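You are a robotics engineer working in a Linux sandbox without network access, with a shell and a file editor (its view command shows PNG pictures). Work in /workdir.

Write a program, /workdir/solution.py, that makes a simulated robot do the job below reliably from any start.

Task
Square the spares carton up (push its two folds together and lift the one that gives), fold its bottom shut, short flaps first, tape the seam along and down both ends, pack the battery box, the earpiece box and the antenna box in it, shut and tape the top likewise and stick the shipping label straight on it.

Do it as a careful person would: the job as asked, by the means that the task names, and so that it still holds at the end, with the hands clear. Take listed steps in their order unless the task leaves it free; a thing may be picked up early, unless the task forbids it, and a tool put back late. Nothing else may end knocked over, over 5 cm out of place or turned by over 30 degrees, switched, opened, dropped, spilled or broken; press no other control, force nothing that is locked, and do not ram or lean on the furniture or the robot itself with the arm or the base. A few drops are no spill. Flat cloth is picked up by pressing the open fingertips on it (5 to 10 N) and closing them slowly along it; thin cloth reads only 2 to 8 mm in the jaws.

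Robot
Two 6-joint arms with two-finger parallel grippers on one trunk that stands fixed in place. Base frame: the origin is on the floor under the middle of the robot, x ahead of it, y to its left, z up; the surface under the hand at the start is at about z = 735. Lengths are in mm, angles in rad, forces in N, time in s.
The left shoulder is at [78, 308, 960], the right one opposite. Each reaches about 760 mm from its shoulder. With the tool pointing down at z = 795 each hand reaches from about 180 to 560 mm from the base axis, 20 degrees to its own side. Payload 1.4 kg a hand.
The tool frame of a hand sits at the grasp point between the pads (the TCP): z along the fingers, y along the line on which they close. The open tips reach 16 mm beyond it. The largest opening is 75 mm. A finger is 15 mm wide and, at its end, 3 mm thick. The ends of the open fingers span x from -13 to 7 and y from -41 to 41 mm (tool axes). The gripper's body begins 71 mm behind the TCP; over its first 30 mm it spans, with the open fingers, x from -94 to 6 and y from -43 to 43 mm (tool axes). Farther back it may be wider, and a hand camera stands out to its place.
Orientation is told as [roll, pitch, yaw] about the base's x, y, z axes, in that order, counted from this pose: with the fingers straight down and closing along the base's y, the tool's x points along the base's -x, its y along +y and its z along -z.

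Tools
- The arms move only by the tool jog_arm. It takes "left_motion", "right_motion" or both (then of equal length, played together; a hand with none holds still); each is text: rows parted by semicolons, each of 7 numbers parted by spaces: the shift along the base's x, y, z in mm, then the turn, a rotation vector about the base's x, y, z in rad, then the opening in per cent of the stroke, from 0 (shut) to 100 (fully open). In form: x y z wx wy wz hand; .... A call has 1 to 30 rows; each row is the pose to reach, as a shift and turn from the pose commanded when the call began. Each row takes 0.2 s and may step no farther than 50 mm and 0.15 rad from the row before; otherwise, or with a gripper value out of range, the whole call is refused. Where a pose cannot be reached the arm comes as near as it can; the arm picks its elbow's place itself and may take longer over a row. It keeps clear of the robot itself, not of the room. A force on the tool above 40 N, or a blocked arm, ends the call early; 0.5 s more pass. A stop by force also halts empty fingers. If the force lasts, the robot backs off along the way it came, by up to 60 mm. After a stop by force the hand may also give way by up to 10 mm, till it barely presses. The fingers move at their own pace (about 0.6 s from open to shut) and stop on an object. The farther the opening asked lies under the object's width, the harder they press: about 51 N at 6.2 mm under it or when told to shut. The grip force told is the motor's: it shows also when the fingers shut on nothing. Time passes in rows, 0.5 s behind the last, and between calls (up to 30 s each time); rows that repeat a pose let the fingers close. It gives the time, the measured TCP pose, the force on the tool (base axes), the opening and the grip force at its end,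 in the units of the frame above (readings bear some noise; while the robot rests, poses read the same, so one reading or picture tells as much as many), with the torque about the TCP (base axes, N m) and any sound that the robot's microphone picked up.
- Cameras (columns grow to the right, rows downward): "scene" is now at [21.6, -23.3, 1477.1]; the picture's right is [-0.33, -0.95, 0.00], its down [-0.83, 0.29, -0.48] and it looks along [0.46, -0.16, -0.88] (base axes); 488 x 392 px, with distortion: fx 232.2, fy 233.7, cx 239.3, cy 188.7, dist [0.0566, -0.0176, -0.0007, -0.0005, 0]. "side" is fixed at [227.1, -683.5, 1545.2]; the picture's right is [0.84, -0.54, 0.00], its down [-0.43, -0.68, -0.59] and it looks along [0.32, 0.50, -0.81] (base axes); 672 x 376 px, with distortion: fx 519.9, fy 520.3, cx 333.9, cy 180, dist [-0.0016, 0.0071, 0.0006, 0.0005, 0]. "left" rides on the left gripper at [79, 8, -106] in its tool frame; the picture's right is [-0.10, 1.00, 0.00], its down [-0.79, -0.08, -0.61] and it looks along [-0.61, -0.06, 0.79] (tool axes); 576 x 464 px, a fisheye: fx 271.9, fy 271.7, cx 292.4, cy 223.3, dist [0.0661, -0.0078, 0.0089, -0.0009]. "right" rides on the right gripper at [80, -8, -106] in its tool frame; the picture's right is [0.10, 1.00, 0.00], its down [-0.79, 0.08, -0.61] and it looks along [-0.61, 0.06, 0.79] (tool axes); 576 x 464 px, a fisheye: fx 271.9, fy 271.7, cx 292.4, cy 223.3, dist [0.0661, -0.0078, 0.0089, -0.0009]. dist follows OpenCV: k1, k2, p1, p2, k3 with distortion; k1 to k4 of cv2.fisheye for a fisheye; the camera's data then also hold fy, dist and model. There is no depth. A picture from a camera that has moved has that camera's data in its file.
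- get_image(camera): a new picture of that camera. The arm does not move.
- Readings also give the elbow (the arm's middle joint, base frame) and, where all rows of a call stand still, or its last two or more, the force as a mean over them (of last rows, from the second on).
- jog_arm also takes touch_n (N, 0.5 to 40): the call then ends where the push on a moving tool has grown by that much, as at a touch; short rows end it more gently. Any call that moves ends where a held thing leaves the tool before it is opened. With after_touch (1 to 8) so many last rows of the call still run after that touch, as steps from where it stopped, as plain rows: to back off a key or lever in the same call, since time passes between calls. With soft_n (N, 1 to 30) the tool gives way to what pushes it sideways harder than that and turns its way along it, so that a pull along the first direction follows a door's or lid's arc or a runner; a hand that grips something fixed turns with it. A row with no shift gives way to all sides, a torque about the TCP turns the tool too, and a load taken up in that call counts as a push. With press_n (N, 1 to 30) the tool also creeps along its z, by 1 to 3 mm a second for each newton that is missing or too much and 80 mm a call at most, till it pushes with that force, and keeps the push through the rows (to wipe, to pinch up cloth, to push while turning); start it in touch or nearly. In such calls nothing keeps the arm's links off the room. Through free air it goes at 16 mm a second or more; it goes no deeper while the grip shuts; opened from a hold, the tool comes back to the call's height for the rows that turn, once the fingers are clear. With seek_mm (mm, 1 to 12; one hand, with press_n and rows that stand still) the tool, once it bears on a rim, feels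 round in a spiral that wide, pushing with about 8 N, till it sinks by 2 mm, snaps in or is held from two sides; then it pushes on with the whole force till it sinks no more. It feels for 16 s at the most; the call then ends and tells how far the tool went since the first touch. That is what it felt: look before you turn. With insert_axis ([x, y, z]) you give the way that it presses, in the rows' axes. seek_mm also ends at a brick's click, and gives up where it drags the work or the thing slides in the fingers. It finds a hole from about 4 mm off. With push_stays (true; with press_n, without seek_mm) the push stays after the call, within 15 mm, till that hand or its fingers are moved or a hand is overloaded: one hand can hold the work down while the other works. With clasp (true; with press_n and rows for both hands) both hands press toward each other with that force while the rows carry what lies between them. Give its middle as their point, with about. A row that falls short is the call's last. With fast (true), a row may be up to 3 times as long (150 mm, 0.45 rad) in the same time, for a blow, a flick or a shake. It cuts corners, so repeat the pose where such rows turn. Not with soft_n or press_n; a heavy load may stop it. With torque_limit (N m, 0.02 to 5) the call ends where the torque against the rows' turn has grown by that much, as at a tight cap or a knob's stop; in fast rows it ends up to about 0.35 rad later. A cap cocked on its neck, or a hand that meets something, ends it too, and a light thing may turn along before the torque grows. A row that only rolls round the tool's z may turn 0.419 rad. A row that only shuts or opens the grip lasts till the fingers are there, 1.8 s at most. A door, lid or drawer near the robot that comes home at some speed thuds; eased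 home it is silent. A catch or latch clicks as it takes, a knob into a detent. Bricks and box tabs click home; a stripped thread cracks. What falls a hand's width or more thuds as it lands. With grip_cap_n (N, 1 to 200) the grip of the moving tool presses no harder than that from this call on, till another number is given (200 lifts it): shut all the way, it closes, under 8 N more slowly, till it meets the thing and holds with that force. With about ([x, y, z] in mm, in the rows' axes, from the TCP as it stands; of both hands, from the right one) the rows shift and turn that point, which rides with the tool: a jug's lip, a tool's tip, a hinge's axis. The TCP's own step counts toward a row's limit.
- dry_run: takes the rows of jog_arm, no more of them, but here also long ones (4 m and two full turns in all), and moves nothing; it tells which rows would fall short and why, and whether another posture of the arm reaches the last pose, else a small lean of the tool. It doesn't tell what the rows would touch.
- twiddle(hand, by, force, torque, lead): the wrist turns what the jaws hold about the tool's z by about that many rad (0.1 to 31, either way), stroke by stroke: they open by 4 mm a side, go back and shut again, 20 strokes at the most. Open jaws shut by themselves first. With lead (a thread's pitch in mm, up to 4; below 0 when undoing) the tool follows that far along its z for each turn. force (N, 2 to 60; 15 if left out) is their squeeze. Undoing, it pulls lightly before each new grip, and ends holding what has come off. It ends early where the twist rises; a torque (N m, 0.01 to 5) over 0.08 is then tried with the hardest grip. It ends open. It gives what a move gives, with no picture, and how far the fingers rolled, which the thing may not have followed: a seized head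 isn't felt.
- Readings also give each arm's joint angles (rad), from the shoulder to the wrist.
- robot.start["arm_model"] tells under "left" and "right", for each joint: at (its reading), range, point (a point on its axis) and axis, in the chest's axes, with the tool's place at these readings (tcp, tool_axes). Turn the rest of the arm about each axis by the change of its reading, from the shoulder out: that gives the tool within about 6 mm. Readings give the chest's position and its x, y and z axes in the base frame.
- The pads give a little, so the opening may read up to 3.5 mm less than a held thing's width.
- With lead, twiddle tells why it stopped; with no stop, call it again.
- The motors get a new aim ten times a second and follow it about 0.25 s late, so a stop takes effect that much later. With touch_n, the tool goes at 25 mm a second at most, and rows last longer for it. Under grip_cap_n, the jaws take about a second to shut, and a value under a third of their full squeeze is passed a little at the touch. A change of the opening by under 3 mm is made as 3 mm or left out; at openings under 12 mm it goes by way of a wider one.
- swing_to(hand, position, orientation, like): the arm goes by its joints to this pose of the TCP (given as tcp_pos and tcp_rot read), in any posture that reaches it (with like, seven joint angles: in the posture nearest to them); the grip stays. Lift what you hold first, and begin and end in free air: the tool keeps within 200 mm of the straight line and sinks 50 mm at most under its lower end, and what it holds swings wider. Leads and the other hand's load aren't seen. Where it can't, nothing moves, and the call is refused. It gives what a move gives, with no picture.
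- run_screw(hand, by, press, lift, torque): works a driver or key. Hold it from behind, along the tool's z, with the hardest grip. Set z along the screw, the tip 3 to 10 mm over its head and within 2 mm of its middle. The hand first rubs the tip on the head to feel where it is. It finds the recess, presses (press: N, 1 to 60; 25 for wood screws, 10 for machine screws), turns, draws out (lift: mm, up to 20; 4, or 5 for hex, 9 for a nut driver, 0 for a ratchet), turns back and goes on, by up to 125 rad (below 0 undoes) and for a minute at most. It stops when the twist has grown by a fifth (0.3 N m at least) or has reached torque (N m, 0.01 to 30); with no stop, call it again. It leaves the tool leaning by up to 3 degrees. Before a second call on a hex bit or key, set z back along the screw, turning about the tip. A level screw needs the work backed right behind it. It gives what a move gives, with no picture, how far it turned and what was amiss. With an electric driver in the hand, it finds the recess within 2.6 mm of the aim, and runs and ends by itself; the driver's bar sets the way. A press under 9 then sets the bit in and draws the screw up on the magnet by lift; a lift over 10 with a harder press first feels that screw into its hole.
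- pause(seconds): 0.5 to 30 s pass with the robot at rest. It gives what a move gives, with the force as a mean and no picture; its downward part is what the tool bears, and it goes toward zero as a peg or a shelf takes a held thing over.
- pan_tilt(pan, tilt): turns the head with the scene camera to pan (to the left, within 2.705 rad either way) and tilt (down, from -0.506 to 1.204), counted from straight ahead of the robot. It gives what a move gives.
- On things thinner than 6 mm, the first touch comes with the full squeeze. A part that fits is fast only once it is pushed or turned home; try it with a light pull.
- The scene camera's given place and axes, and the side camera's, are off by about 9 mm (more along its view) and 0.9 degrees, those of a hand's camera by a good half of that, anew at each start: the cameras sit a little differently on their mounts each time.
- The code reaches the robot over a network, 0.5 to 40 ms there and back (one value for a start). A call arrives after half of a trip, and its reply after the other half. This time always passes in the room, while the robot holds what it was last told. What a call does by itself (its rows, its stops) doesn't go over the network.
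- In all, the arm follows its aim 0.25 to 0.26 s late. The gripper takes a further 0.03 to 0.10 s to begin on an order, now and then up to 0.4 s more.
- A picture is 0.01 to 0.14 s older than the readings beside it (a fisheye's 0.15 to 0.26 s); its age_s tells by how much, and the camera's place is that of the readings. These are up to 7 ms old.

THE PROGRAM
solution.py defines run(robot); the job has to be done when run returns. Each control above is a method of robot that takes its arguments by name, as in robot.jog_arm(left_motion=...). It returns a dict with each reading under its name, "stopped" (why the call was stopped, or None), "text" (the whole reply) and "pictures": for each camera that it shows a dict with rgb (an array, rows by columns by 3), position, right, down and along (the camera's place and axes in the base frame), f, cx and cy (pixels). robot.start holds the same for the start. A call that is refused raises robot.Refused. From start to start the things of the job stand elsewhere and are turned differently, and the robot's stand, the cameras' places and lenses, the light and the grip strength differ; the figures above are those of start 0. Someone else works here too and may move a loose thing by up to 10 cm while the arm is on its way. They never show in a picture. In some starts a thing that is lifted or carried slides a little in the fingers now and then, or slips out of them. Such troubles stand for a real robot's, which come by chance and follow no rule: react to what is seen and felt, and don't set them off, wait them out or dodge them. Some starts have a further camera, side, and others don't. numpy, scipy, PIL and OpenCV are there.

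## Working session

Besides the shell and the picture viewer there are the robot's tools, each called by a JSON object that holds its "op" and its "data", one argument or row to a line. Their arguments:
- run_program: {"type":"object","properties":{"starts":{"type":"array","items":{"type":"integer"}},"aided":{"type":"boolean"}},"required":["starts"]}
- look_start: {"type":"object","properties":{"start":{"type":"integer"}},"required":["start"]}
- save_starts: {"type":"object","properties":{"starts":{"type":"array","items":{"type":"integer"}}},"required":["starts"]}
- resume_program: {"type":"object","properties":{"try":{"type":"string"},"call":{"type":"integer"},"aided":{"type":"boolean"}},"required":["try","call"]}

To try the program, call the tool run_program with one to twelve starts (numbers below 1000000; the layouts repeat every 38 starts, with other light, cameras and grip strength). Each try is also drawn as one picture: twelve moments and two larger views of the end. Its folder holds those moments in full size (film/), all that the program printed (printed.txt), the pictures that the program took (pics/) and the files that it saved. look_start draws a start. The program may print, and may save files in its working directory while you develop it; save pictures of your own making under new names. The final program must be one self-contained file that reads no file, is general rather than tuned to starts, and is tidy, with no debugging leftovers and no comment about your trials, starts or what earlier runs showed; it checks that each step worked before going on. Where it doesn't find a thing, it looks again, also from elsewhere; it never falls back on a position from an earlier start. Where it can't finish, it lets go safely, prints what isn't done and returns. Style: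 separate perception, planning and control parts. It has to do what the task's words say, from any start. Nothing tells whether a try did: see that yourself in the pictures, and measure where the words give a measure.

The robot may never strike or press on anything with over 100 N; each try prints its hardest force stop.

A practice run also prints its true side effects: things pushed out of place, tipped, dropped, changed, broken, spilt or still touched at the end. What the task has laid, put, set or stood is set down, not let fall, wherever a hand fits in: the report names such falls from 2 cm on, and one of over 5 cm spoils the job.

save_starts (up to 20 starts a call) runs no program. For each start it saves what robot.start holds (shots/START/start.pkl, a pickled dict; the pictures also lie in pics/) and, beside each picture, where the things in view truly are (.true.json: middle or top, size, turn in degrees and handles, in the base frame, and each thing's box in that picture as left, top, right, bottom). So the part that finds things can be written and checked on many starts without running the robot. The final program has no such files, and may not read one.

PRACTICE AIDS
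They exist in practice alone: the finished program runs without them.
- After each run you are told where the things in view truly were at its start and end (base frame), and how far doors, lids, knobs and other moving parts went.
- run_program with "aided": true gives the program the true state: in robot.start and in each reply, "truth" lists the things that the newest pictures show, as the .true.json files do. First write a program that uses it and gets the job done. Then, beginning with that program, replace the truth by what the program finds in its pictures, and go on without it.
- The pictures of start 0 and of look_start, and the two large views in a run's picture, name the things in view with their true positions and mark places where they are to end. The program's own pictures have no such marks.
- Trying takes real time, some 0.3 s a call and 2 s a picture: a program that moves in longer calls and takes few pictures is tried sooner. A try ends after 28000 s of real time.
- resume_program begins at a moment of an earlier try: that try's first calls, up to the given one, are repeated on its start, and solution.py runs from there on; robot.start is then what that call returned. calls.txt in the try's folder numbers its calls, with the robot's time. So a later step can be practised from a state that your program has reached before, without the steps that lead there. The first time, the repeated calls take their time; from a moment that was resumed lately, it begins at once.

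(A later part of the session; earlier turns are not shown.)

```bash
cd /workdir; sed -n 330,700p src/planning.py
```

```text
    grip = gun.world(Gun.GRIP)
    return best_way('right', np.array([[grip + 70 * EZ, grip]]), gun.R @ TAPING_GRASP, tool_balls(60),
                    lowered(obstacles, 20))


def gun_moving_way(gun, goal, obstacles):
    """Over the gun's handle, on it, a little above the table to the goal, down, and up again."""
    tilts, back = grid((20, 28, 36, 44), (0, 25, 50, 80))
    stations = [(gun.toward(goal, share), up) for share, up in
                ((0, 55), (0, 0), (0, 25), (0.5, 25), (1, 25), (1, 0), (1, 55))]
    p = np.stack([there.world(Gun.GRIP - back[:, None] * EX) + up * EZ for there, up in stations], 1)
    R = np.stack([there.R @ attitude(tilts, 0) for there, _ in stations], 1)
    return best_way('right', p, R, tool_balls(60), lowered(obstacles, 20), 0.5, -tilts / 200 - back / 150)


def gun_nudging_way(gun, obstacles):
    """The fingertips push the end of the handle to the left, which turns the gun."""
    pivot = gun.world(Gun.BALANCE)
    beside = gun.world(Gun.HANDLE + vec(-40, -35, -4)) - pivot
    return pressing_way('right', pivot + rz(vec(0, -12, -24)) @ beside, obstacles + gun.blocks()[1:])


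def roller_aim(carton, grasp, along, up, lean, across=0.0, push=None):
    """The gun stands on its roller, square to the seam, and leans by its handle toward the left end."""
    axes = carton.R @ np.column_stack([(sin(lean), 0, -cos(lean)), (cos(lean), 0, sin(lean)), -EY])
    return Aim(carton.at(along, across, up) + axes @ (Gun.GRIP - Gun.ROLLER), axes @ grasp, 0, push)


def taping_way(carton, obstacles, stations=TAPING):
    aims = [roller_aim(carton, TAPING_GRASP, *station) for station in stations]
    return way_through('right', aims, tool_balls(30, gun_balls(TAPING_GRASP)), obstacles)


def holding_way(carton, tips, R, grip, stations, obstacles, liking):
    """The left hand comes down on the carton's top, out of the way of the right arm at these stations."""
    tips = carton.world(tips)[:, None] + vec(70, 35, 0)[:, None] * EZ
    p, R = tips - TIP * R[:, None, :, 2], np.repeat(R[:, None], 3, 1)
    middles, radii = arm_balls('left', solve('left', p[:, -1], R[:, -1])[0], tool_balls(grip))
    radii = radii + np.r_[[45] * 9, [25] * 2, [8] * (len(radii) - 11)]
    other = taping_way(carton, [], stations).balls(tool_balls(30, gun_balls(TAPING_GRASP)))
    limit = np.minimum((other.gap(middles) - radii).min(-1) / 30, room_ease('left', p, R, HAND_BALLS, [carton.body()])) + 0.5
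    return best_way('left', p, R, tool_balls(grip), obstacles, limit, liking)


def seam_holding_way(carton, obstacles):
    """Open fingers hold one long flap each, while the tape is started."""
    along, tilt = grid((-78, -70), (55, 60, 65))
    return holding_way(carton, np.c_[along, 0 * along, 0 * along + 10], carton.R @ attitude(tilt, 0), 100, TAPING[:5],
                       obstacles, -np.abs(tilt - 60) / 20)


def side_holding_way(carton, obstacles):
    """Shut fingers bear on the back of the top, so that the carton stands the roller's push on its left end."""
    along, tilt, toward = grid((-45, -30, -10, 10, 40), (60, 70, 78), range(-120, -30, 10))
    return holding_way(carton, np.c_[along, 0 * along + 66, 0 * along + 10], attitude(tilt, toward), 0, TAPING[6:],
                       obstacles, -np.abs(along + 30) / 200)


# ----------------------------------------------------------------------------------------------------------------------
# Turning the carton over

TALL_HALF = vec(HALF_LONG, HALF_WIDE, 92.5)             # with one end's flaps folded and the other's straight
CLASP = vec(0, -66, 72.5)                               # from its middle to the line that the fingertips clasp
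ROLLING = (  # the roll, the share of the way, the shift along b, the height over the table, the downward push
    (0, 0, 0, 0, 0), (12, 0, 0, 0, 0), (25, 0, 0, 0, 0), (40, 0.2, 0, 3, 0), (56, 0.6, 0, 14, 0), (56, 1, -40, 10, 0),
    (57, 1, -35, 0, 0), (66, 1, -5, 0, 0), (78, 1, 5, 0, 0.5), (90, 1, 0, 0, 1.5), (90, 1, 0, 0, 4), (100, 1, 27, 0, 4),
    (110, 1, 54, 0, 4), (120, 1, 80, 0, 3), (135, 1, 112, 0, 1), (150, 1, 132, 0, 0), (165, 1, 142, 0, 0),
    (180, 1, 144, 0, 0.5))
HAND_CORNERS = np.c_[np.r_[grid((-94, -44, 6), (-43, 43), (-71, -101)).T, vec((99, 0, -106), (79, -25, -100), (79, 25, -100))],
                     np.zeros(15)]


def rolling_blocks(carton, goal):
    """The carton at each row of ROLLING."""
    start, end = carton.at(0, CLASP[1]) * vec(1, 1, 0), goal.at(0, -78) * vec(1, 1, 0)
    blocks = []
    for roll, share, shift, up, _ in ROLLING:
        axes = carton.toward(goal, share).R @ rx(-roll)
        height = TABLE + up + np.abs(axes[2]) @ TALL_HALF
        clasped = start + (end - start) * share + shift * goal.b
        blocks.append(Block((clasped - axes @ CLASP) * vec(1, 1, 0) + height * EZ, axes, TALL_HALF))
    return blocks


def clasping_way(hand, blocks, obstacles):
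    """Shut fingers press on an end wall with their flank, which grips, while the carton rolls between them."""
    inward = TOWARD_MIDDLE[hand] * EX
    pitch, reach, roll = grid(range(-90, 91, 6), (0.48, 0.53, 0.58, 0.63), (-20, -10, 0, 10, 20, 160, 170, 180, 190, 200))
    held = rx(pitch) @ attitude(np.degrees(np.arcsin(reach)), heading(inward), roll + 90)
    held = held[(np.abs(inward @ held)[:, 1] > 0.77) | (held[:, 2, 2] < -0.75)]
    R = np.stack([frame(EZ, block.R[:, 0]) @ held for block in blocks])
    p = np.array([block.middle + block.R @ (CLASP - 126 * inward) for block in blocks])[:, None] - 13 * R[..., 2]
    limit = [2 * room_ease(hand, p[i, :, None], R[i, :, None], HAND_CORNERS, [block]) for i, block in enumerate(blocks)]
    return gliding_way(hand, p, R, lowered(obstacles, 12), np.array(limit))


# ----------------------------------------------------------------------------------------------------------------------
# Packing

GRASP_TILT, ENTRY_TILT, GRIP_HEIGHT = 33.0, 48.0, 11.0
GRIP_OFFSET = {'battery box': 30.0, 'earpiece box': 20.0, 'antenna box': 40.0}  # from a box's middle to the fingertips
LANES = {'battery box': -34.0, 'earpiece box': 34.0, 'antenna box': 0.0}        # across the carton


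def box_grasps(box, shifts):
    """For each shift of the box, two ways round: the poses over it and on it, as (2 n, 2, 3) and (2 n, 2, 3, 3)."""
    yaws = box.yaw + np.tile((0, 180), len(shifts))
    tips = box.at(0, 0, GRIP_HEIGHT) + np.repeat(shifts, 2, 0) + GRIP_OFFSET[box.name] * rz(yaws)[:, :, 0]
    R = np.repeat(attitude(GRASP_TILT, yaws)[:, None], 2, 1)
    return tips[:, None] + vec(70, 0)[:, None] * EZ - TIP * R[..., 2], R


def grasping_way(box, obstacles):
    return best_way('left', *box_grasps(box, ZERO[None]), tool_balls(100), lowered(obstacles, 14))


def packing_aim(carton, along, across, z, grip=None, push=None):
    """The left fingertips in or over the open carton; the hand is steep inside it and tilts to reach high over it."""
    R = carton.R @ attitude(np.interp(z, (800, 965), (GRASP_TILT, ENTRY_TILT)), 0)
    return tip_aim(carton.at(along, across, z - carton.rim), R, grip, push)


def packing_way(carton, obstacles):
    stations = ((55, 0, 965), (55, 0, 880), (55, 0, 800), (35, -34, 755), (35, 34, 755))
    return way_through('left', [packing_aim(carton, *s) for s in stations], tool_balls(60), lowered(obstacles, 14))


# ----------------------------------------------------------------------------------------------------------------------
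# Labelling

LABEL_LANE, LABEL_GRIP = 43.0, -40.0                    # across the carton's top; the fingertips along the label
PEELING = (  # the fingertips along the label and above it, and the change of the hand's tilt
    (-85, 5, 0), (-60, -4, 0), (LABEL_GRIP, -4, 0), (-55, -1, -1), (-80, 4, -4), (-110, 11, -7), (-140, 26, -10),
    (-140, 96, -10))
LAYING = (  # the fingertips along the carton and above its rim, and the hand's tilt
    (-30, 110, 72), (-30, 65, 72), (-33, 50, 72), (-37, 35, 70), (-40, 22, 66), (LABEL_GRIP, 12, 62),
    (LABEL_GRIP, 16, 62), (-62, 21, 62), (-120, 36, 62))


def labelling_ways(feeder, carton, obstacles):
    """The ways through PEELING and LAYING for one hold on the label, with the jaws closing up and down."""
    ways = []
    for tilt, askew, roll in product((70, 75, 80), (0, -12, 12, -24, 24, -36, 36), (90, -90)):
        along, up, change = np.transpose(PEELING)
        tips = feeder.world(np.c_[along, 0 * along, FEEDER_TOP - TABLE + up])[None]
        R = feeder.R @ attitude(tilt + change, askew, roll)
        peeling = tip_way('left', tips, R, tool_balls(30), obstacles + [carton.body()])
        along, up, tilts = np.transpose(LAYING)
        tips = carton.world(np.c_[along, 0 * along + LABEL_LANE, up])[None]
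        laying = tip_way('left', tips, carton.R @ attitude(tilts, askew, roll), SHUT_HAND, obstacles + feeder.blocks())
        liking = min(peeling.score, laying.score, 0.5) - abs(askew) / 200 - (tilt - 70) / 100 + 0.01 * (roll > 0)
        ways.append((liking, peeling, laying))
    return max(ways, key=lambda way: way[0])[1:]


# ======================================================================================================================
# Planning: where on the table each step is done
# ======================================================================================================================

ENOUGH = 0.45


def choose(candidates, scores):
    """The first candidate whose scores are all good enough, or else the one whose worst score is best."""
    best, best_score = None, -np.inf
    for candidate in candidates:
        score = ENOUGH
        for part in scores(candidate):
            score = min(score, part)
            if score <= best_score:
                break
        else:
            best, best_score = candidate, score
            if score >= ENOUGH:
                break
    return best


def around(thing, xs, ys, yaws, weight=5.0):
    """The thing with these shifts and turns, the least changed first."""
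    changes = sorted(product(xs, ys, yaws), key=lambda change: norm(vec(*change) * vec(1, 1, weight)))
    return [replace(thing, x=thing.x + x, y=thing.y + y, yaw=thing.yaw + yaw) for x, y, yaw in changes]


def room(things, blocks):
    """The least gap between these things and the blocks."""
    points = np.concatenate([outline(thing.faces()) for thing in things])
    return min((block.gap(points).min() for block in blocks), default=999.0)


def swept(*stops):
    return [a.toward(b, share) for a, b in zip(stops, stops[1:]) for share in (0.25, 0.5, 0.75, 1)]


class Layout:
    """The spots for the steps, chosen for the arms' reach and for the things that must stay where they are."""

    def __init__(self, table, fixed, gun, flat):
        self.table, self.fixed, self.home, self.start = table, fixed, gun, flat
        self.back = choose(around(gun, (0, -12, -24), (0, 8, 16), (0, -6, -12, -18), 2), self.back_scores)
        shifts = range(-60, 181, 20), range(-20, 221, 20)
        near = around(Gun(table.x + 170, table.y - 890, 42), *shifts, (-9, -5, 0, 8))
        self.ready = choose(near, self.ready_scores)
        self.aside = choose([self.ready] + around(replace(near[0], yaw=15), *shifts, (-15, 0, 15)), self.aside_scores)
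        self.fixed = fixed + self.aside.blocks()
        usual = Tube(450, min(-110, table.y - 440), -90)
        near = around(usual, range(-45, 121, 15), range(-100, 101, 20), (-10, -5, 0, 10))
        self.flat = choose([flat] * (abs(flat.yaw + 90) < 12) + near, self.flat_scores)
        self.stop = self.next_stop(flat)
        self.fixed += self.ready.blocks()
        aside = np.clip(table.y - 300, -75, 0)          # where the boxes have little room, the work moves right
        shifts, turns = (range(-40, 121, 20), range(-120, 61, 15)), (-10, -5, 0, 5)
        self.standing = choose(around(Carton(450, -120 + 0.7 * aside, -57), *shifts, turns), self.standing_scores)
        usual = Carton(430, -115, -60, RIM_UPRIGHT)
        self.packing = choose(around(usual, *shifts, (-12, -6, 0, 6, 12)), self.packing_scores)
        self.rolling, self.taping = Carton(460, -120 + 0.7 * aside, -56).shut(), {}
        for rim in (RIM_BOTTOM_UP, RIM_UPRIGHT):
            usual = Carton(490, -145 + 0.5 * aside, -41, rim)
            near = around(usual, range(-80, 41, 20), range(-100, 61, 20), range(-20, 11, 5))
            self.taping[rim] = choose(near, self.taping_scores)
        self.rolling = choose(around(self.rolling, *shifts, turns), self.rolling_scores)

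    @property
    def obstacles(self):
        return self.fixed + self.table.blocks()

    def back_scores(self, gun):
        yield gun_moving_way(gun, gun, self.obstacles).score + 0.15

    def gun_scores(self, gun):
        yield (self.table.inside(gun.at(*Gun.BALANCE)) - 70) / 60
        yield room([self.home.toward(gun, share) for share in (0.5, 1)], self.fixed) / 40
        yield gun_moving_way(gun, gun, self.obstacles).score + 0.1
        yield gun_moving_way(self.back, gun, self.obstacles).score + 0.35

    def ready_scores(self, gun):
        yield gun_way(gun, self.obstacles).score + 0.05
        yield from self.gun_scores(gun)

    def aside_scores(self, gun):
        yield room([gun], self.start.blocks()) / 40
        yield from self.gun_scores(gun)

    def flat_scores(self, tube):
        yield (self.table.inside(np.array([tube.at(-150), tube.at(320)])).min() - 50) / 60
        yield room([tube, replace(tube, angle=135)], self.fixed) / 40
        yield from (way.score for way in squaring_ways(tube, self.obstacles))
        standing = Carton(max(450, self.table.x + 90), min(-120, tube.y + 30), -57)
        yield tipping_way(tube.shifted((-15, 14)), standing, self.obstacles).score + 0.15

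    def carton_scores(self, carton):
        yield (self.table.inside(carton.origin) - 55) / 70
        yield room([carton], self.fixed) / 50

    def short_flap_scores(self, carton):
        yield short_folding_way(replace(carton, right=85), 'left', self.obstacles).score + 0.15
        yield short_folding_way(carton, 'right', self.obstacles).score + 0.15

    def standing_scores(self, carton):
        yield from self.carton_scores(carton)
        yield from self.short_flap_scores(carton)
        yield tipping_way(self.flat, carton, self.obstacles).score + 0.2
        yield towing_way(carton, carton, self.obstacles).score

    def taping_scores(self, carton):
        yield from self.carton_scores(carton)
        yield room([carton], self.home.blocks()) / 50
        yield taping_way(carton, self.obstacles).score + 0.1
        yield seam_holding_way(carton, self.obstacles).score + 0.1
        yield side_holding_way(carton, self.obstacles).score + 0.1
        yield towing_way(carton, carton, self.obstacles).score + 0.1
        yield from (long_folding_way(carton, side, self.obstacles).score + 0.15 for side in LONG_FLAPS)

    def packing_scores(self, carton):
        yield from self.carton_scores(carton)
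        yield (self.table.inside(carton.at(HALF_LONG, -165)) + 10) / 60
        yield packing_way(carton, self.obstacles).score + 0.1
        yield from self.short_flap_scores(carton)
        blocks = rolling_blocks(Carton(0, 0, 0).put(carton), carton)[5::3]
        yield room(blocks, self.fixed) / 50
        yield from (clasping_way(hand, blocks, self.obstacles).score + 0.2 for hand in HANDS)

    def rolling_scores(self, carton):
        yield from self.carton_scores(carton)
        blocks = rolling_blocks(carton, self.packing)[:6]
        yield room(blocks, self.fixed) / 50
        yield from (clasping_way(hand, blocks[::2], self.obstacles).score + 0.2 for hand in HANDS)
        ways = shut_dragging_ways(self.taping[RIM_BOTTOM_UP], carton, self.obstacles)
        yield from (way.score + 0.2 for way in ways.values())

    def suits(self, flat):
        """Whether the flat carton lies near enough to its spot."""
        return flat.near(self.flat, 10, 4) or flat.near(self.flat, 20, 6) and min(self.flat_scores(flat)) > 0.25

    def next_stop(self, flat):
        """Where to drag the flat carton next: to its spot, or half way if it would turn far or brush something."""
        def scores(stop):
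            yield (self.table.inside(stop.at(Tube.WALL / 2)) - 60) / 60
            yield (room(swept(flat, stop, self.flat), self.fixed) + 10) / 40

        if abs(wrapped(flat.yaw - self.flat.yaw)) < 45 and room(swept(flat, self.flat), self.fixed) > 0:
            return self.flat
        return choose(around(flat.toward(self.flat, 0.5), range(-120, 41, 20), range(-60, 91, 30), [0]), scores)

    def keep_out(self):
        """The room that the carton and the left fingers take up low over the table, all through the job."""
        spots = [self.standing, self.taping[RIM_BOTTOM_UP], self.rolling, self.packing, self.taping[RIM_UPRIGHT]]
        cartons = [carton.body() for carton in [self.standing] + swept(*spots)]
        tubes = [tube.blocks()[0] for tube in swept(self.start, self.stop, self.flat)]
        leaning = [self.flat.block((-50, 0, 20), (100, Tube.HALF_DEEP, 20))]
        fingers = [squaring_ways(self.flat, self.obstacles)[0].balls(SHUT_HAND, -14),
                   self.packing.block((-135, 45, -80), (20, 40, 20))]
        return cartons + tubes + leaning + fingers + rolling_blocks(self.rolling, self.packing)[::2]


def box_gaps(box, shifts, obstacles):
    """The least gap between the box and the obstacles, for each shift of the box."""
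    rim = outline(box.faces()[5:], 5)
    points = np.r_[rim, rim - box.size[2] * EZ] + shifts[..., None, :]
    return np.min([obstacle.gap(points).min(-1) for obstacle in obstacles], 0)


def parking_places(box, keep_out, obstacles, table):
    """The best shifts of a box, with their costs: out of the way, on the table, within reach and not far."""
    shifts = grid(range(-360, 301, 15), range(-120, 301, 15), [0]).T
    shifts = shifts[(table.inside(box.origin + shifts) > 30) | ~shifts.any(-1)]
    grasp = ease('left', *box_grasps(box, shifts), tool_balls(100), lowered(obstacles, 14)).reshape(-1, 2).max(-1)
    passing = box_gaps(box, shifts[:, None] * np.linspace(0.15, 1, 6)[:, None], obstacles).min(-1)
    moved = shifts.any(-1)
    lacks = (np.maximum(14 + 14 * moved - box_gaps(box, shifts, keep_out), 0) + np.maximum(8 - passing, 0) * moved
             + 100 * np.maximum(0.25 + 0.2 * moved - grasp, 0))
    costs = norm(shifts) + 100 * moved + 20 * lacks
    best = np.argsort(costs)[:90]
    return shifts[best], costs[best]


def parking_moves(boxes, keep_out, obstacles, table):
    """The boxes that have to be dragged aside, each with its goal, in an order that keeps them off one another."""
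    shifts, costs = zip(*(parking_places(box, keep_out, obstacles, table) for box in boxes))
    shares = np.linspace(0.15, 1, 6)[:, None]

    def spread(values, *axes):
        return np.expand_dims(values.T if axes[0] > axes[-1] else values, tuple(set(range(len(boxes))) - set(axes)))

    def hindrance(i, j):
        """For box i moving before box j."""
        first = box_gaps(boxes[i], shifts[i][:, None] * shares, boxes[j].blocks()).min(-1)
        second = box_gaps(boxes[j], shifts[j][:, None] * shares - shifts[i][:, None, None], boxes[i].blocks())
        wanted = 24 + 10 * (shifts[i].any(-1)[:, None] | shifts[j].any(-1))
        lacks = np.maximum(8 - first, 0)[:, None] + np.maximum(8 - second.min(-1), 0) + np.maximum(wanted - second[..., -1], 0)
        return spread(20 * lacks, i, j)

    numbers = range(len(boxes))
    hindrances = {pair: hindrance(*pair) for pair in permutations(numbers, 2)}
    alone = sum(spread(costs[i], i) for i in numbers)
    totals = {order: alone + sum(hindrances[pair] for pair in combinations(order, 2)) for order in permutations(numbers)}
    order = min(totals, key=lambda order: totals[order].min())
    picks = np.unravel_index(totals[order].argmin(), alone.shape)
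    return [(boxes[i], boxes[i].shifted(shifts[i][picks[i]])) for i in order if shifts[i][picks[i]].any()]
```

```bash
cd /workdir; cat src/perception.py
```

```text
from things import *

# ======================================================================================================================
# Perception
# ======================================================================================================================


def first_hits(start, rays, faces):
    """For each ray, the number of the first face that it meets (-1 for none) and how far away that is."""
    normals = unit(np.cross(faces[:, 1] - faces[:, 0], faces[:, 3] - faces[:, 0]))
    slope = rays @ normals.T
    ranges = ((faces[:, 0] - start) * normals).sum(-1) / np.where(np.abs(slope) < 1e-9, 1e-9, slope)
    inward = np.cross(normals[:, None], np.roll(faces, -1, 1) - faces)
    margins = np.einsum('rk,fek->rfe', rays, inward) * ranges[..., None] + ((start - faces) * inward).sum(-1)
    ranges = np.where((margins >= 0).all(-1) & (ranges > 0), ranges, np.inf)
    return np.where(np.isfinite(ranges.min(1)), ranges.argmin(1), -1), ranges.min(1)


def marked(faces, marks):
    """The points on faces' edges that marks stand for: each a face, a corner and a share of the way to the next."""
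    face, corner, share = marks
    return faces[face, corner] * (1 - share) + faces[face, (corner + 1) % 4] * share


class Camera:
    """Maps between the pixels of one picture and the base frame."""

    def __init__(self, data, mount=None):
        u, _, vt = np.linalg.svd(np.column_stack([data['right'], data['down'], data['along']]))
        shift, turn = mount or (ZERO, np.eye(3))
        self.position, self.R = vec(*data['position']) + u @ vt @ shift, u @ vt @ turn
        self.focus, self.centre = vec(data['f'], data.get('fy', data['f'])), vec(data['cx'], data['cy'])
        self.k = vec(*data.get('dist', [0] * 5))
        self.fisheye = data.get('model') == 'fisheye'

    def project(self, points):
        seen, k = (points - self.position) @ self.R, self.k
        if self.fisheye:
            r = norm(seen[..., :2]) + 1e-9
            angle = np.minimum(np.arctan2(r, seen[..., 2]), 1.7)
            plane = seen[..., :2] * (angle * np.polyval([*k[3::-1], 1], angle ** 2) / r)[..., None]
        else:
            x, y = np.moveaxis(seen[..., :2] / np.maximum(seen[..., 2:], 1e-3), -1, 0)
            r2 = np.minimum(x * x + y * y, 3.5)
            gain = np.polyval([k[4], k[1], k[0], 1], r2)
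            plane = np.stack([x * gain + 2 * k[2] * x * y + k[3] * (r2 + 2 * x * x),
                              y * gain + 2 * k[3] * x * y + k[2] * (r2 + 2 * y * y)], -1)
        return plane * self.focus + self.centre

    def onto(self, points, z):
        """Where the rays through these points meet the level plane at z."""
        rays = points - self.position
        return self.position + rays * ((z - self.position[2]) / np.minimum(rays[..., 2], -1e-3))[..., None]


class Picture:
    """A picture with its camera, the arms that hide parts of it, and its colours as they differ from the table's."""

    def __init__(self, data, arms, mount=None):
        self.data, self.camera, self.arms = data, Camera(data, mount), arms
        self.rgb = np.asarray(data['rgb'], np.float32)
        logs = np.log(cv2.GaussianBlur(self.rgb, (0, 0), 0.6) + 4)
        shades = np.dstack([logs[..., 0] - logs[..., 1], logs[..., 1] - logs[..., 2], logs[..., 1]])
        self.red, self.yellow, self.light = np.moveaxis(shades - self.table_shade(shades), -1, 0)

    def table_shade(self, shades):
        """The table is the warmer one of the bright colours in the middle of the work."""
        points = grid(range(330, 660, 8), range(-640, 170, 8), [TABLE]).T
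        seen = self.sample(shades, points[self.shows(points)])
        if len(seen) < 50:
            seen = shades.reshape(-1, 3)
        bright = seen[seen[:, 2] >= np.percentile(seen[:, 2], 92) - 0.15]
        return np.median(bright[bright[:, 1] >= np.percentile(bright[:, 1], 35)], 0).astype(np.float32)

    def paint(self, colour):
        """For each pixel, how much it has of this colour, from 0 to 1."""
        red, yellow, light = self.red, self.yellow, self.light
        brown = 3.25 * red + 4.05 * yellow
        return {
            'brown': lambda: ramp(brown - 0.8 * np.clip(light, -0.3, 0.2), 0.45, 0.95) * ramp(red, 0, 0.05),
            'tape': lambda: ramp(brown, 1.9, 2.6) * ramp(red, 0.15, 0.22),
            'white': lambda: ramp(-brown, 0.3, 0.7) * ramp(light, -0.5, -0.25),
            'dark': lambda: ramp(-light, 0.6, 1.0),
            'table': lambda: ramp(light, -0.5, -0.25),
            'platform': lambda: ramp(-yellow, 0.1, 0.25) * ramp(-light, 0.3, 0.6),
            'gun': lambda: ramp(red, 0.19, 0.27),
            'battery box': lambda: ramp(-yellow, 0.35, 0.55) * ramp(-red, 0.2, 0.35) * ramp(light, -1.6, -1.2),
            'earpiece box': lambda: ramp(-red, 0.17, 0.3) * ramp(yellow, -0.2, -0.05),
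            'antenna box': lambda: ramp(yellow, 0.25, 0.45) * ramp(yellow - 2.5 * red, 0.05, 0.2) * ramp(red, -0.1, -0.03),
            'not table': lambda: np.max([ramp(np.hypot(red, yellow), 0.1, 0.22), ramp(-light, 0.5, 0.9),
                                         ramp(-yellow, 0.05, 0.12)], 0),
        }[colour]().astype(np.float32)

    def at(self, image, pixels):
        flat = pixels.reshape(-1, 2).astype(np.float32)
        rows = np.resize(flat, (len(flat) // 1000 + 1, 1000, 2))
        values = cv2.remap(image, rows, None, cv2.INTER_LINEAR, borderMode=cv2.BORDER_REPLICATE)
        return values.reshape(-1, *image.shape[2:])[:len(flat)].reshape(pixels.shape[:-1] + image.shape[2:])

    def sample(self, image, points):
        return self.at(image, self.camera.project(points))

    def spans(self, points, lengths):
        """The pixels that lengths cover at these points."""
        seen = (points - self.camera.position) @ self.camera.R
        return lengths * self.camera.focus[0] / np.maximum(norm(seen) if self.camera.fisheye else seen[..., 2], lengths)

    def spread(self, paint, thing, width):
        """The paint, smeared over a width at a thing's place."""
        return cv2.dilate(paint, np.ones((1 + int(self.spans(thing.origin, width)),) * 2))

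    def shows(self, points):
        """Which points lie in the picture with no arm before them."""
        pixels = self.camera.project(points)
        framed = ((pixels > 2) & (pixels < vec(*self.rgb.shape[1::-1]) - 3)).all(-1)
        rays, to_balls = points - self.camera.position, self.arms.middles - self.camera.position
        ranges = norm(rays)[..., None]
        along = np.clip((rays / ranges) @ to_balls.T, 0, ranges)
        squares = (to_balls ** 2).sum(-1) - 2 * along * ((rays / ranges) @ to_balls.T) + along ** 2
        return framed & (squares > self.arms.radii ** 2).all(-1)

    def locate(self, thing, evidence, reach, yaws, table=None, cell=4.0):
        """The place within reach, and on the table, where the thing covers the most evidence; also that a cell."""
        z = thing.faces()[..., 2].mean()
        shadows = [self.camera.onto(replace(thing, yaw=yaw).faces(), z)[..., :2] for yaw in yaws]
        low, high = np.min(shadows, (0, 1, 2)) - cell, np.max(shadows, (0, 1, 2)) + cell
        steps, size = int(reach / cell), np.ceil((high - low) / cell).astype(int)
        xs, ys = (low[i] + cell * np.arange(-steps, size[i] + steps) for i in (0, 1))
        cells = np.stack(np.broadcast_arrays(xs[None], ys[:, None], z), -1)
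        plan = (self.sample(evidence, cells) * self.shows(cells)).astype(np.float32)
        shifts = cell * np.dstack(np.meshgrid(*[np.arange(-steps, steps + 1)] * 2, [0]))
        allowed = True if table is None else table.inside(thing.origin + shifts) > 0
        best = -np.inf, thing, 0.0
        for yaw, shadow in zip(yaws, shadows):
            mask = np.zeros(size[::-1], np.uint8)
            for face in shadow:
                cv2.fillConvexPoly(mask, np.round((face - low) / cell * 8).astype(np.int32), 1, shift=3)
            scores = np.where(allowed, cv2.matchTemplate(plan, mask.astype(np.float32), cv2.TM_CCORR), -1e9)
            row, column = np.unravel_index(scores.argmax(), scores.shape)
            if scores.max() > best[0]:
                x, y = vec(thing.x, thing.y) + shifts[row, column, :2]
                best = scores.max(), replace(thing, x=x, y=y, yaw=yaw), scores.max() / mask.sum()
        return best[1:]

    def edges(self, faces, spacing):
        """Marks on the faces' edges, where these can be seen.

        Also the direction across each edge in the picture, outward on the outline, and which ones are on the outline.
        """
        sides = np.roll(faces, -1, 1) - faces
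        counts = np.maximum(norm(sides) / spacing, 1).astype(int)
        marks = np.array([(f, c, (i + 0.5) / n) for (f, c), n in np.ndenumerate(counts) for i in range(n)])
        face, corner, share = marks[:, 0].astype(int), marks[:, 1].astype(int), marks[:, 2:]
        points, start = faces[face, corner] + share * sides[face, corner], self.camera.position
        rays, ranges = unit(points - start), norm(points - start)
        aside = unit(np.cross(rays, sides[face, corner]) + 1e-9) * 2.5 / self.camera.focus[0]
        one, other = (first_hits(start, unit(rays + sign * aside), faces)[0] for sign in (1, -1))
        normals = unit(np.cross(sides[:, 0], sides[:, 1]))
        outside = (one < 0) != (other < 0)
        folded = (one >= 0) & (other >= 0) & (np.abs((normals[one] * normals[other]).sum(-1)) < 0.9)
        keep = (outside | folded) & (first_hits(start, rays, faces)[1] > ranges - 8) & self.shows(points)
        pixels = self.camera.project(points)
        across = self.camera.project(points + aside * (ranges * np.where(one < 0, 1, -1))[:, None]) - pixels
        along = unit(self.camera.project(points + 0.01 * sides[face, corner]) - pixels + 1e-9)
        across = unit(across - along * (across * along).sum(-1, keepdims=True) + 1e-9)
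        return (face[keep], corner[keep], share[keep]), across[keep], outside[keep]

    def snap(self, pixels, across, outside, paint, reach):
        """How far across from each pixel the best edge lies, and how clear it is, from 0 to 1."""
        offsets = np.arange(-reach - 2, reach + 2.1, 0.5)
        along = across[:, ::-1] * vec(1, -1)
        probes = pixels[:, None] + offsets[:, None] * across[:, None]
        colours = np.mean([self.at(self.rgb, probes + k * along[:, None]) for k in (-1, 0, 1)], 0)
        steps = norm(colours[:, 2:] - colours[:, :-2])[:, 2:-2] / (colours.mean((1, 2))[:, None] + 30)
        painted = self.at(paint, probes)
        falls = np.where(outside[:, None], ramp(painted[:, 1:-7] - painted[:, 7:-1], 0.1, 0.5), 0.6)
        peaks = (steps[:, 1:-1] >= steps[:, :-2]) & (steps[:, 1:-1] >= steps[:, 2:])
        clear = ramp(steps[:, 1:-1], 0.03, 0.12) * falls * peaks
        offsets = offsets[4:-4]
        best = (clear * np.sqrt(steps[:, 1:-1]) * np.exp(-(offsets / reach) ** 2)).argmax(1)
        rows = np.arange(len(best))
        before, peak, after = (steps[rows, best + k] for k in (0, 1, 2))
        return offsets[best] + 0.25 * np.clip((after - before) / (2 * peak - before - after + 1e-9), -1, 1), clear[rows, best]

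    def silhouette(self, faces):
        """The pixels that faces cover where no arm hides them."""
        mask, balls = np.zeros(self.light.shape, np.uint8), self.arms
        for face in self.camera.project(faces):
            cv2.fillConvexPoly(mask, np.round(face * 8).astype(np.int32), 1, shift=3)
        for pixel, radius in zip(self.camera.project(balls.middles), self.spans(balls.middles, balls.radii)):
            cv2.circle(mask, np.clip(pixel, -9999, 9999).astype(int).tolist(), int(radius), 0, -1)
        return mask

    def likeness(self, thing, paint):
        """How well the picture bears a thing out, by the paint within its outline and by its edges."""
        faces = thing.faces()
        marks, across, outside = self.edges(faces, 7.0)
        if not len(across):
            return 0.0
        clear = self.snap(self.camera.project(marked(faces, marks)), across, outside, paint, 1.0)[1]
        return ((paint - 0.5) * self.silhouette(faces)).sum() + 3 * (clear - 0.25).sum()

    def refine(self, thing, paint, spreads, reaches=(4, 3, 2, 1.5), spacing=7.0, expected=None):
        """Fits the named fields of a thing to the edges in the picture; each may stray by about its spread.

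        Gives the thing, and how many points of its outline show and which share of these lies on an edge.
        """
        names, spread = list(spreads), vec(*spreads.values())
        values, first = (vec(*(getattr(one, name) for name in names)) for one in (thing, expected or thing))

        def varied(v):
            return replace(thing, **dict(zip(names, v.tolist())))

        def pixels_of(v):
            return self.camera.project(marked(varied(v).faces(), marks))

        for reach in reaches:
            marks, across, outside = self.edges(varied(values).faces(), spacing)
            if outside.sum() < 4:
                return thing, 0, 0.0
            pixels = pixels_of(values)
            offsets, clear = self.snap(pixels, across, outside, paint, reach)
            slopes = np.column_stack([((pixels_of(values + step) - pixels) * across).sum(-1) / step.sum()
                                      for step in np.diag(0.02 * spread)])
            change = np.zeros(len(names))
            for _ in range(5):
                weights = clear / (1 + ((offsets - slopes @ change) / (0.3 * reach)) ** 2)
                change = np.linalg.solve((slopes.T * weights) @ slopes + np.diag(spread ** -2),
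                                         (slopes.T * weights) @ offsets + (first - values) / spread ** 2)
            values = values + change
        on_edge = (np.abs(offsets - slopes @ change) < 1) & (clear > 0.3)
        return varied(values), outside.sum(), on_edge[outside].mean()


@dataclass(frozen=True)
class Seeming:
    """Faces as they seem to lie to a camera that sits off its told pose, which is at the origin."""
    shape: np.ndarray
    origin: np.ndarray
    x: float = 0.0
    y: float = 0.0
    z: float = 0.0
    roll: float = 0.0
    pitch: float = 0.0
    yaw: float = 0.0

    @property
    def turn(self):
        return rz(self.yaw) @ ry(self.pitch) @ rx(self.roll)

    def faces(self):
        return self.origin + (self.shape - self.origin + vec(self.x, self.y, self.z)) @ self.turn.T


def find_mount(picture):
    """How the head camera really sits, as a shift and a turn in its own axes; None if the platform doesn't show."""
    camera, paint = picture.camera, picture.paint('platform')
    told = Seeming(sheet(vec(153, -396, 910), 792 * EY, -221 * EX)[None], camera.position)
    deck, _ = picture.locate(told, paint - 0.5, 48, (-2, -1, 0, 1, 2))
    spreads = dict(x=9, y=9, z=11, roll=0.9, pitch=0.9, yaw=0.9)
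    deck, shown, fitting = picture.refine(deck, paint, spreads, (6, 5, 4, 3, 2, 1.5), 5.0, told)
    if shown < 100 or fitting < 0.55:
        return None
    return -camera.R.T @ vec(deck.x, deck.y, deck.z), camera.R.T @ deck.turn.T @ camera.R


def carried(data, read, true):
    """A hand camera's data, for the hand's true pose in place of the one that was read."""
    turn = true[1] @ read[1].T
    axes = {axis: turn @ data[axis] for axis in ('right', 'down', 'along')}
    return {**data, **axes, 'position': true[0] + turn @ (data['position'] - read[0])}


def trace_flat(picture, flat):
    """Points of the flat carton's outline, the pixels where they show and the way across it there; or None.

    The camera may be turned far from its told pose.
    """
    camera, brown, best = picture.camera, picture.paint('brown'), ZERO
    (block,), told = flat.blocks(), Seeming(flat.faces(), camera.position)
    for step, width in ((2.5, 12), (0.8, 5)):
        angles = best + grid(*[np.arange(-6, 7) * step] * 3).T
        turns = np.swapaxes(rz(angles[:, 2]) @ ry(angles[:, 1]) @ rx(angles[:, 0]), 1, 2)
        inner, outer = (camera.position + (outline(block.grown(by).faces()[5:], 24) - camera.position) @ turns
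                        for by in (-width, width))
        falls = (picture.sample(brown, inner) - picture.sample(brown, outer)) * picture.shows(outer)
        best = angles[falls.sum(1).argmax()]
    spreads = dict(x=15, y=15, z=15, roll=4, pitch=4, yaw=4)
    seen, shown, fitting = picture.refine(replace(told, roll=best[0], pitch=best[1], yaw=best[2]), brown, spreads,
                                          (14, 10, 8, 6, 4, 3, 2), 6.0)
    if shown < 100 or fitting < 0.45:
        return None
    marks, across, outside = picture.edges(seen.faces(), 6.0)
    pixels = camera.project(marked(seen.faces(), marks))
    offsets, clear = picture.snap(pixels, across, outside, brown, 3)
    kept = outside & (clear > 0.5)
    return marked(told.shape, marks)[kept], (pixels + offsets[:, None] * across)[kept], across[kept]


def find_fingertip(pictures, expected):
    """The pixel of a finger's apex: the finger is dark in all pictures, and what lies behind it is not."""
    offsets = np.dstack(np.meshgrid(*[np.arange(-32, 32, 0.25)] * 2))
    patches = [picture.at(picture.rgb.max(-1), expected + offsets) for picture in pictures]
    patch = np.percentile(patches, 70, 0)
    dark = (patch < np.percentile(patch, (3, 70)).mean()).astype(np.uint8)
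    parts = cv2.connectedComponents(cv2.morphologyEx(dark, cv2.MORPH_OPEN, np.ones((9, 9))))[1]
    finger = offsets[parts == 1 + np.bincount(parts[-1], minlength=2)[1:].argmax()]
    top = finger[finger[:, 1] < finger[:, 1].min(initial=32) + 4]
    return expected + top.mean(0) if len(top) and np.ptp(top[:, 0]) < 12 else None


def fit_arm(hand, views, flat):
    """An arm's flaw and its camera's mount, from views (picture, tool pose as read) of the flat carton; or None."""
    traces = [(picture.data, read, trace) for picture, read in views if (trace := trace_flat(picture, flat))]
    first, (p, R) = views[0]
    apexes = p + vec((5, -39.5, 15.5), (5, 39.5, 15.5)) @ R.T
    tips = [find_fingertip([picture for picture, _ in views], pixel) for pixel in first.camera.project(apexes)]
    spreads = np.r_[np.radians((2, 2, 3, 5, 4, 5)), [8] * 3, 3.2, 3.2, 5.5, np.radians([0.35] * 3)]

    def named(values):
        angles, shift, place, turn = np.split(values * spreads, (6, 9, 12))
        return Flaw(angles, shift), (place, from_rotvec(turn))

    def misses(values):
        flaw, mount = named(values)
        parts = []
        for data, read, (points, pixels, across) in traces:
            p, R = tool_pose(hand, solve(hand, *read)[0] + flaw.angles)
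            camera = Camera(carried(data, read, (p + flaw.shift, R)), mount)
            parts.append(((camera.project(points) - pixels) * across).sum(-1))
        return np.concatenate(parts)

    def all_misses(values):
        pixels = Camera(first.data, named(values)[1]).project(apexes)
        return np.concatenate([misses(values) / 9, values] + [a - b for a, b in zip(pixels, tips) if b is not None])

    if len(traces) < 5:
        return None
    best = least_squares(all_misses, np.zeros(len(spreads))).x
    return named(best) if misses(best).std() < 3 else None


def find_table(picture):
    """The table by its front and left edges, where the picture gets darker."""
    def edge(lines, outward):
        shown = picture.shows(lines)
        level = np.where(shown, picture.sample(picture.paint('table'), lines), np.nan)
        falls = np.nansum(level[:-4] - level[4:], 1) / (5 + shown[4:].sum(1))
        return lines[2 + falls.argmax(), 0] @ np.abs(outward)

    front = edge(grid(range(420, 190, -3), range(-450, 120, 6), [TABLE]).T.reshape(77, -1, 3), -EX)
    left = edge(grid(front + np.arange(10, 150, 4), range(90, 540, 3), [TABLE]).T.reshape(-1, 150, 3).swapaxes(0, 1), EY)
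    table, shown, fitting = picture.refine(Table(front, left, 0), picture.paint('table'), dict(x=10, y=10, yaw=3), (6, 4, 2))
    return table if shown > 50 and fitting > 0.25 else None


def find_leaflet(picture, table):
    """The leaflet by its foot: white above it, and none of that before or beside it."""
    white = picture.paint('white')
    along, across = grid(np.linspace(-205, 205, 30), (10, 20))
    ends, up = grid((-1, 1), np.linspace(10, 70, 15))
    inner = np.r_[np.c_[0.45 * across, along, 0.89 * across], np.c_[0.45 * up, 200 * ends, 0.89 * up]]
    outer = np.r_[np.c_[-across, along, 0 * across], np.c_[0.45 * up, 222 * ends, 0.89 * up]]
    x, y, yaw = grid(table.x + np.arange(330, 600, 10), table.y + np.arange(-680, -300, 12), range(-16, 17, 4))
    inner, outer = (np.c_[x, y, 0 * x + TABLE][:, None] + p @ np.swapaxes(rz(yaw), 1, 2) for p in (inner, outer))
    score = ((picture.sample(white, inner) - picture.sample(white, outer)) * picture.shows(outer)).mean(1)
    best = score.argmax()
    leaflet = Leaflet(x[best], y[best], yaw[best])
    return picture.refine(leaflet, white, dict(x=10, y=10, yaw=4), (4, 2))[0] if score[best] > 0.15 else None


def find_box(picture, guess, reach, table):
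    hue = picture.paint(guess.name)
    other = cv2.morphologyEx(picture.paint('not table'), cv2.MORPH_CLOSE, np.ones((3, 3)), iterations=2)
    evidence = hue + other * picture.spread(hue, guess, 70) - 0.55
    box, cover = picture.locate(guess, evidence, reach, range(0, 180, 10), table)
    fits = [picture.refine(replace(box, yaw=box.yaw + turn), other, dict(x=10, y=10, yaw=10), spacing=4.0)
            for turn in (0, -7, 7)]
    box, shown, fitting = max(fits, key=lambda fit: picture.likeness(fit[0], other))
    return box if cover > 0.12 and shown > 25 and fitting > 0.4 else None


def find_feeder(picture, guess, reach, table):
    """The feeder by the white label in its dark frame."""
    white, dark = picture.paint('white'), picture.paint('dark')
    evidence = 2 * dark * picture.spread(white, guess, 90) + white * picture.spread(dark, guess, 90) - 0.7
    feeder, cover = picture.locate(guess, evidence, reach, range(-45, 46, 10), replace(table, y=table.y - 40))
    label, _ = picture.locate(Label(feeder.x, feeder.y, 0), white - 0.3, 40, range(-48, 49, 6), cell=3.0)
    label, shown, fitting = picture.refine(label, white, dict(x=10, y=10, yaw=10), spacing=4.0)
    return feeder.put(label) if cover > 0.1 and shown > 40 and fitting > 0.5 else None


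def find_gun(picture, guess, reach, yaws, table):
    paint = picture.paint('gun')
    gun, cover = picture.locate(guess, paint - 0.5, reach, yaws, table)
    gun, shown, fitting = picture.refine(gun, paint, dict(x=10, y=10, yaw=8), spacing=5.0)
    return gun if cover > 0.12 and shown > 30 and fitting > 0.4 else None


def find_flat(picture, guess, reach, yaws, table):
    """The flat carton. The slots between its upper flaps are dark, and lie nearer to the fold at -a."""
    brown = picture.paint('brown')
    flat, cover = picture.locate(guess, brown - 0.5, reach, yaws, table, 6.0)
    flat, shown, fitting = picture.refine(flat, brown, dict(x=10, y=10, yaw=5), (5, 3, 2, 1.5))
    if cover < 0.15 or shown < 60 or fitting < 0.5:
        return None
    x, y = flat.at(Tube.WALL)[:2]
    along, across = grid(range(40, 61, 2), np.r_[-128:-56:4, 60:132:4])

    def slots(tube):
        points = tube.world(np.c_[along, across, 0 * along + 13]).reshape(11, -1, 3)
        light = picture.sample(picture.light, points)
        return ((np.median(light, 0) - light.min(0)) * picture.shows(points).all(0)).sum()

    return max(flat, replace(flat, x=x, y=y, yaw=wrapped(flat.yaw + 180)), key=slots)


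def find_carton(picture, guess, reach, turn, table, doubts):
    """The lying or standing carton. doubts: field -> the values that it may have."""
    brown = picture.paint('brown')
    spreads = dict(x=10, y=10, yaw=5)
    if isinstance(guess, Tube):
        spreads['angle'] = 5
    else:
        spreads.update({side: 1.5 if getattr(guess, side) in (0, 90) else 6 for side in SIDES}, skew=guess.play)
    spreads.update(dict.fromkeys(doubts, 6))
    carton = guess
    for _ in range(2):
        carton, cover = picture.locate(carton, brown - 0.5, reach, carton.yaw + np.linspace(-turn, turn, 9), table)
        for name, values in doubts.items():
            carton = max((replace(carton, **{name: v}) for v in values), key=lambda c: picture.likeness(c, brown))
        reach, turn = 16, min(turn, 6)
    carton, shown, fitting = picture.refine(carton, brown, spreads)
    return carton if cover > 0.1 and shown > 50 and fitting > 0.55 else None


def has_moved(picture, thing, table):
    """Whether a thing lies well away from its place. Of a box, the colour tells enough."""
    if isinstance(thing, Box):
        block, = thing.blocks()
        paint = picture.paint(thing.name) > 0.6
        near, far = ((paint * picture.silhouette(block.grown(by).faces())).sum() for by in (18, 120))
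        return near <= 0.9 * far
    paint = picture.paint('gun' if isinstance(thing, Gun) else 'brown') - 0.5
    seen, cover = picture.locate(thing, paint, 120, thing.yaw + vec(0, -6, 6, -14, 14, -25, 25), table)
    return not seen.near(thing, 24, 10) and cover > picture.locate(thing, paint, 12, [thing.yaw])[1] + 0.01


def find_label(picture, carton):
    """The label on the carton's top."""
    white = picture.paint('white')
    label, cover = picture.locate(Label(*carton.at(0, 20)[:2], carton.yaw, carton.rim + 5), white - 0.3, 66,
                                  carton.yaw + np.arange(-30, 31, 6), cell=3.0)
    label, shown, fitting = picture.refine(label, white, dict(x=10, y=10, yaw=10), spacing=4.0)
    return label if cover > 0.1 and shown > 40 and fitting > 0.5 else None


def taped_shares(picture, carton):
    """How much of the seam, and of the way down the left end, bears tape."""
    tape = picture.paint('tape')
    seam = grid(range(-114, 115, 4), range(-16, 17, 4), [5]).T.reshape(-1, 9, 3)
    end = grid(range(-32, -3, 2), range(-16, 17, 4), [-HALF_LONG]).T[:, ::-1].reshape(-1, 9, 3)
    return [(picture.sample(tape, carton.world(points)).mean(1) > 0.4).mean() for points in (seam, end)]


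def find_likeliest(picture, guesses, reach, turn, table):
    """The carton in that one of several states which the picture bears out best."""
    found = [find_carton(picture, guess, reach, turn, table, doubts) for guess, doubts in guesses]
    brown = picture.paint('brown')
    return max(filter(None, found), key=lambda carton: picture.likeness(carton, brown), default=None)


def find_roller(picture, carton, expected):
    return expected
```

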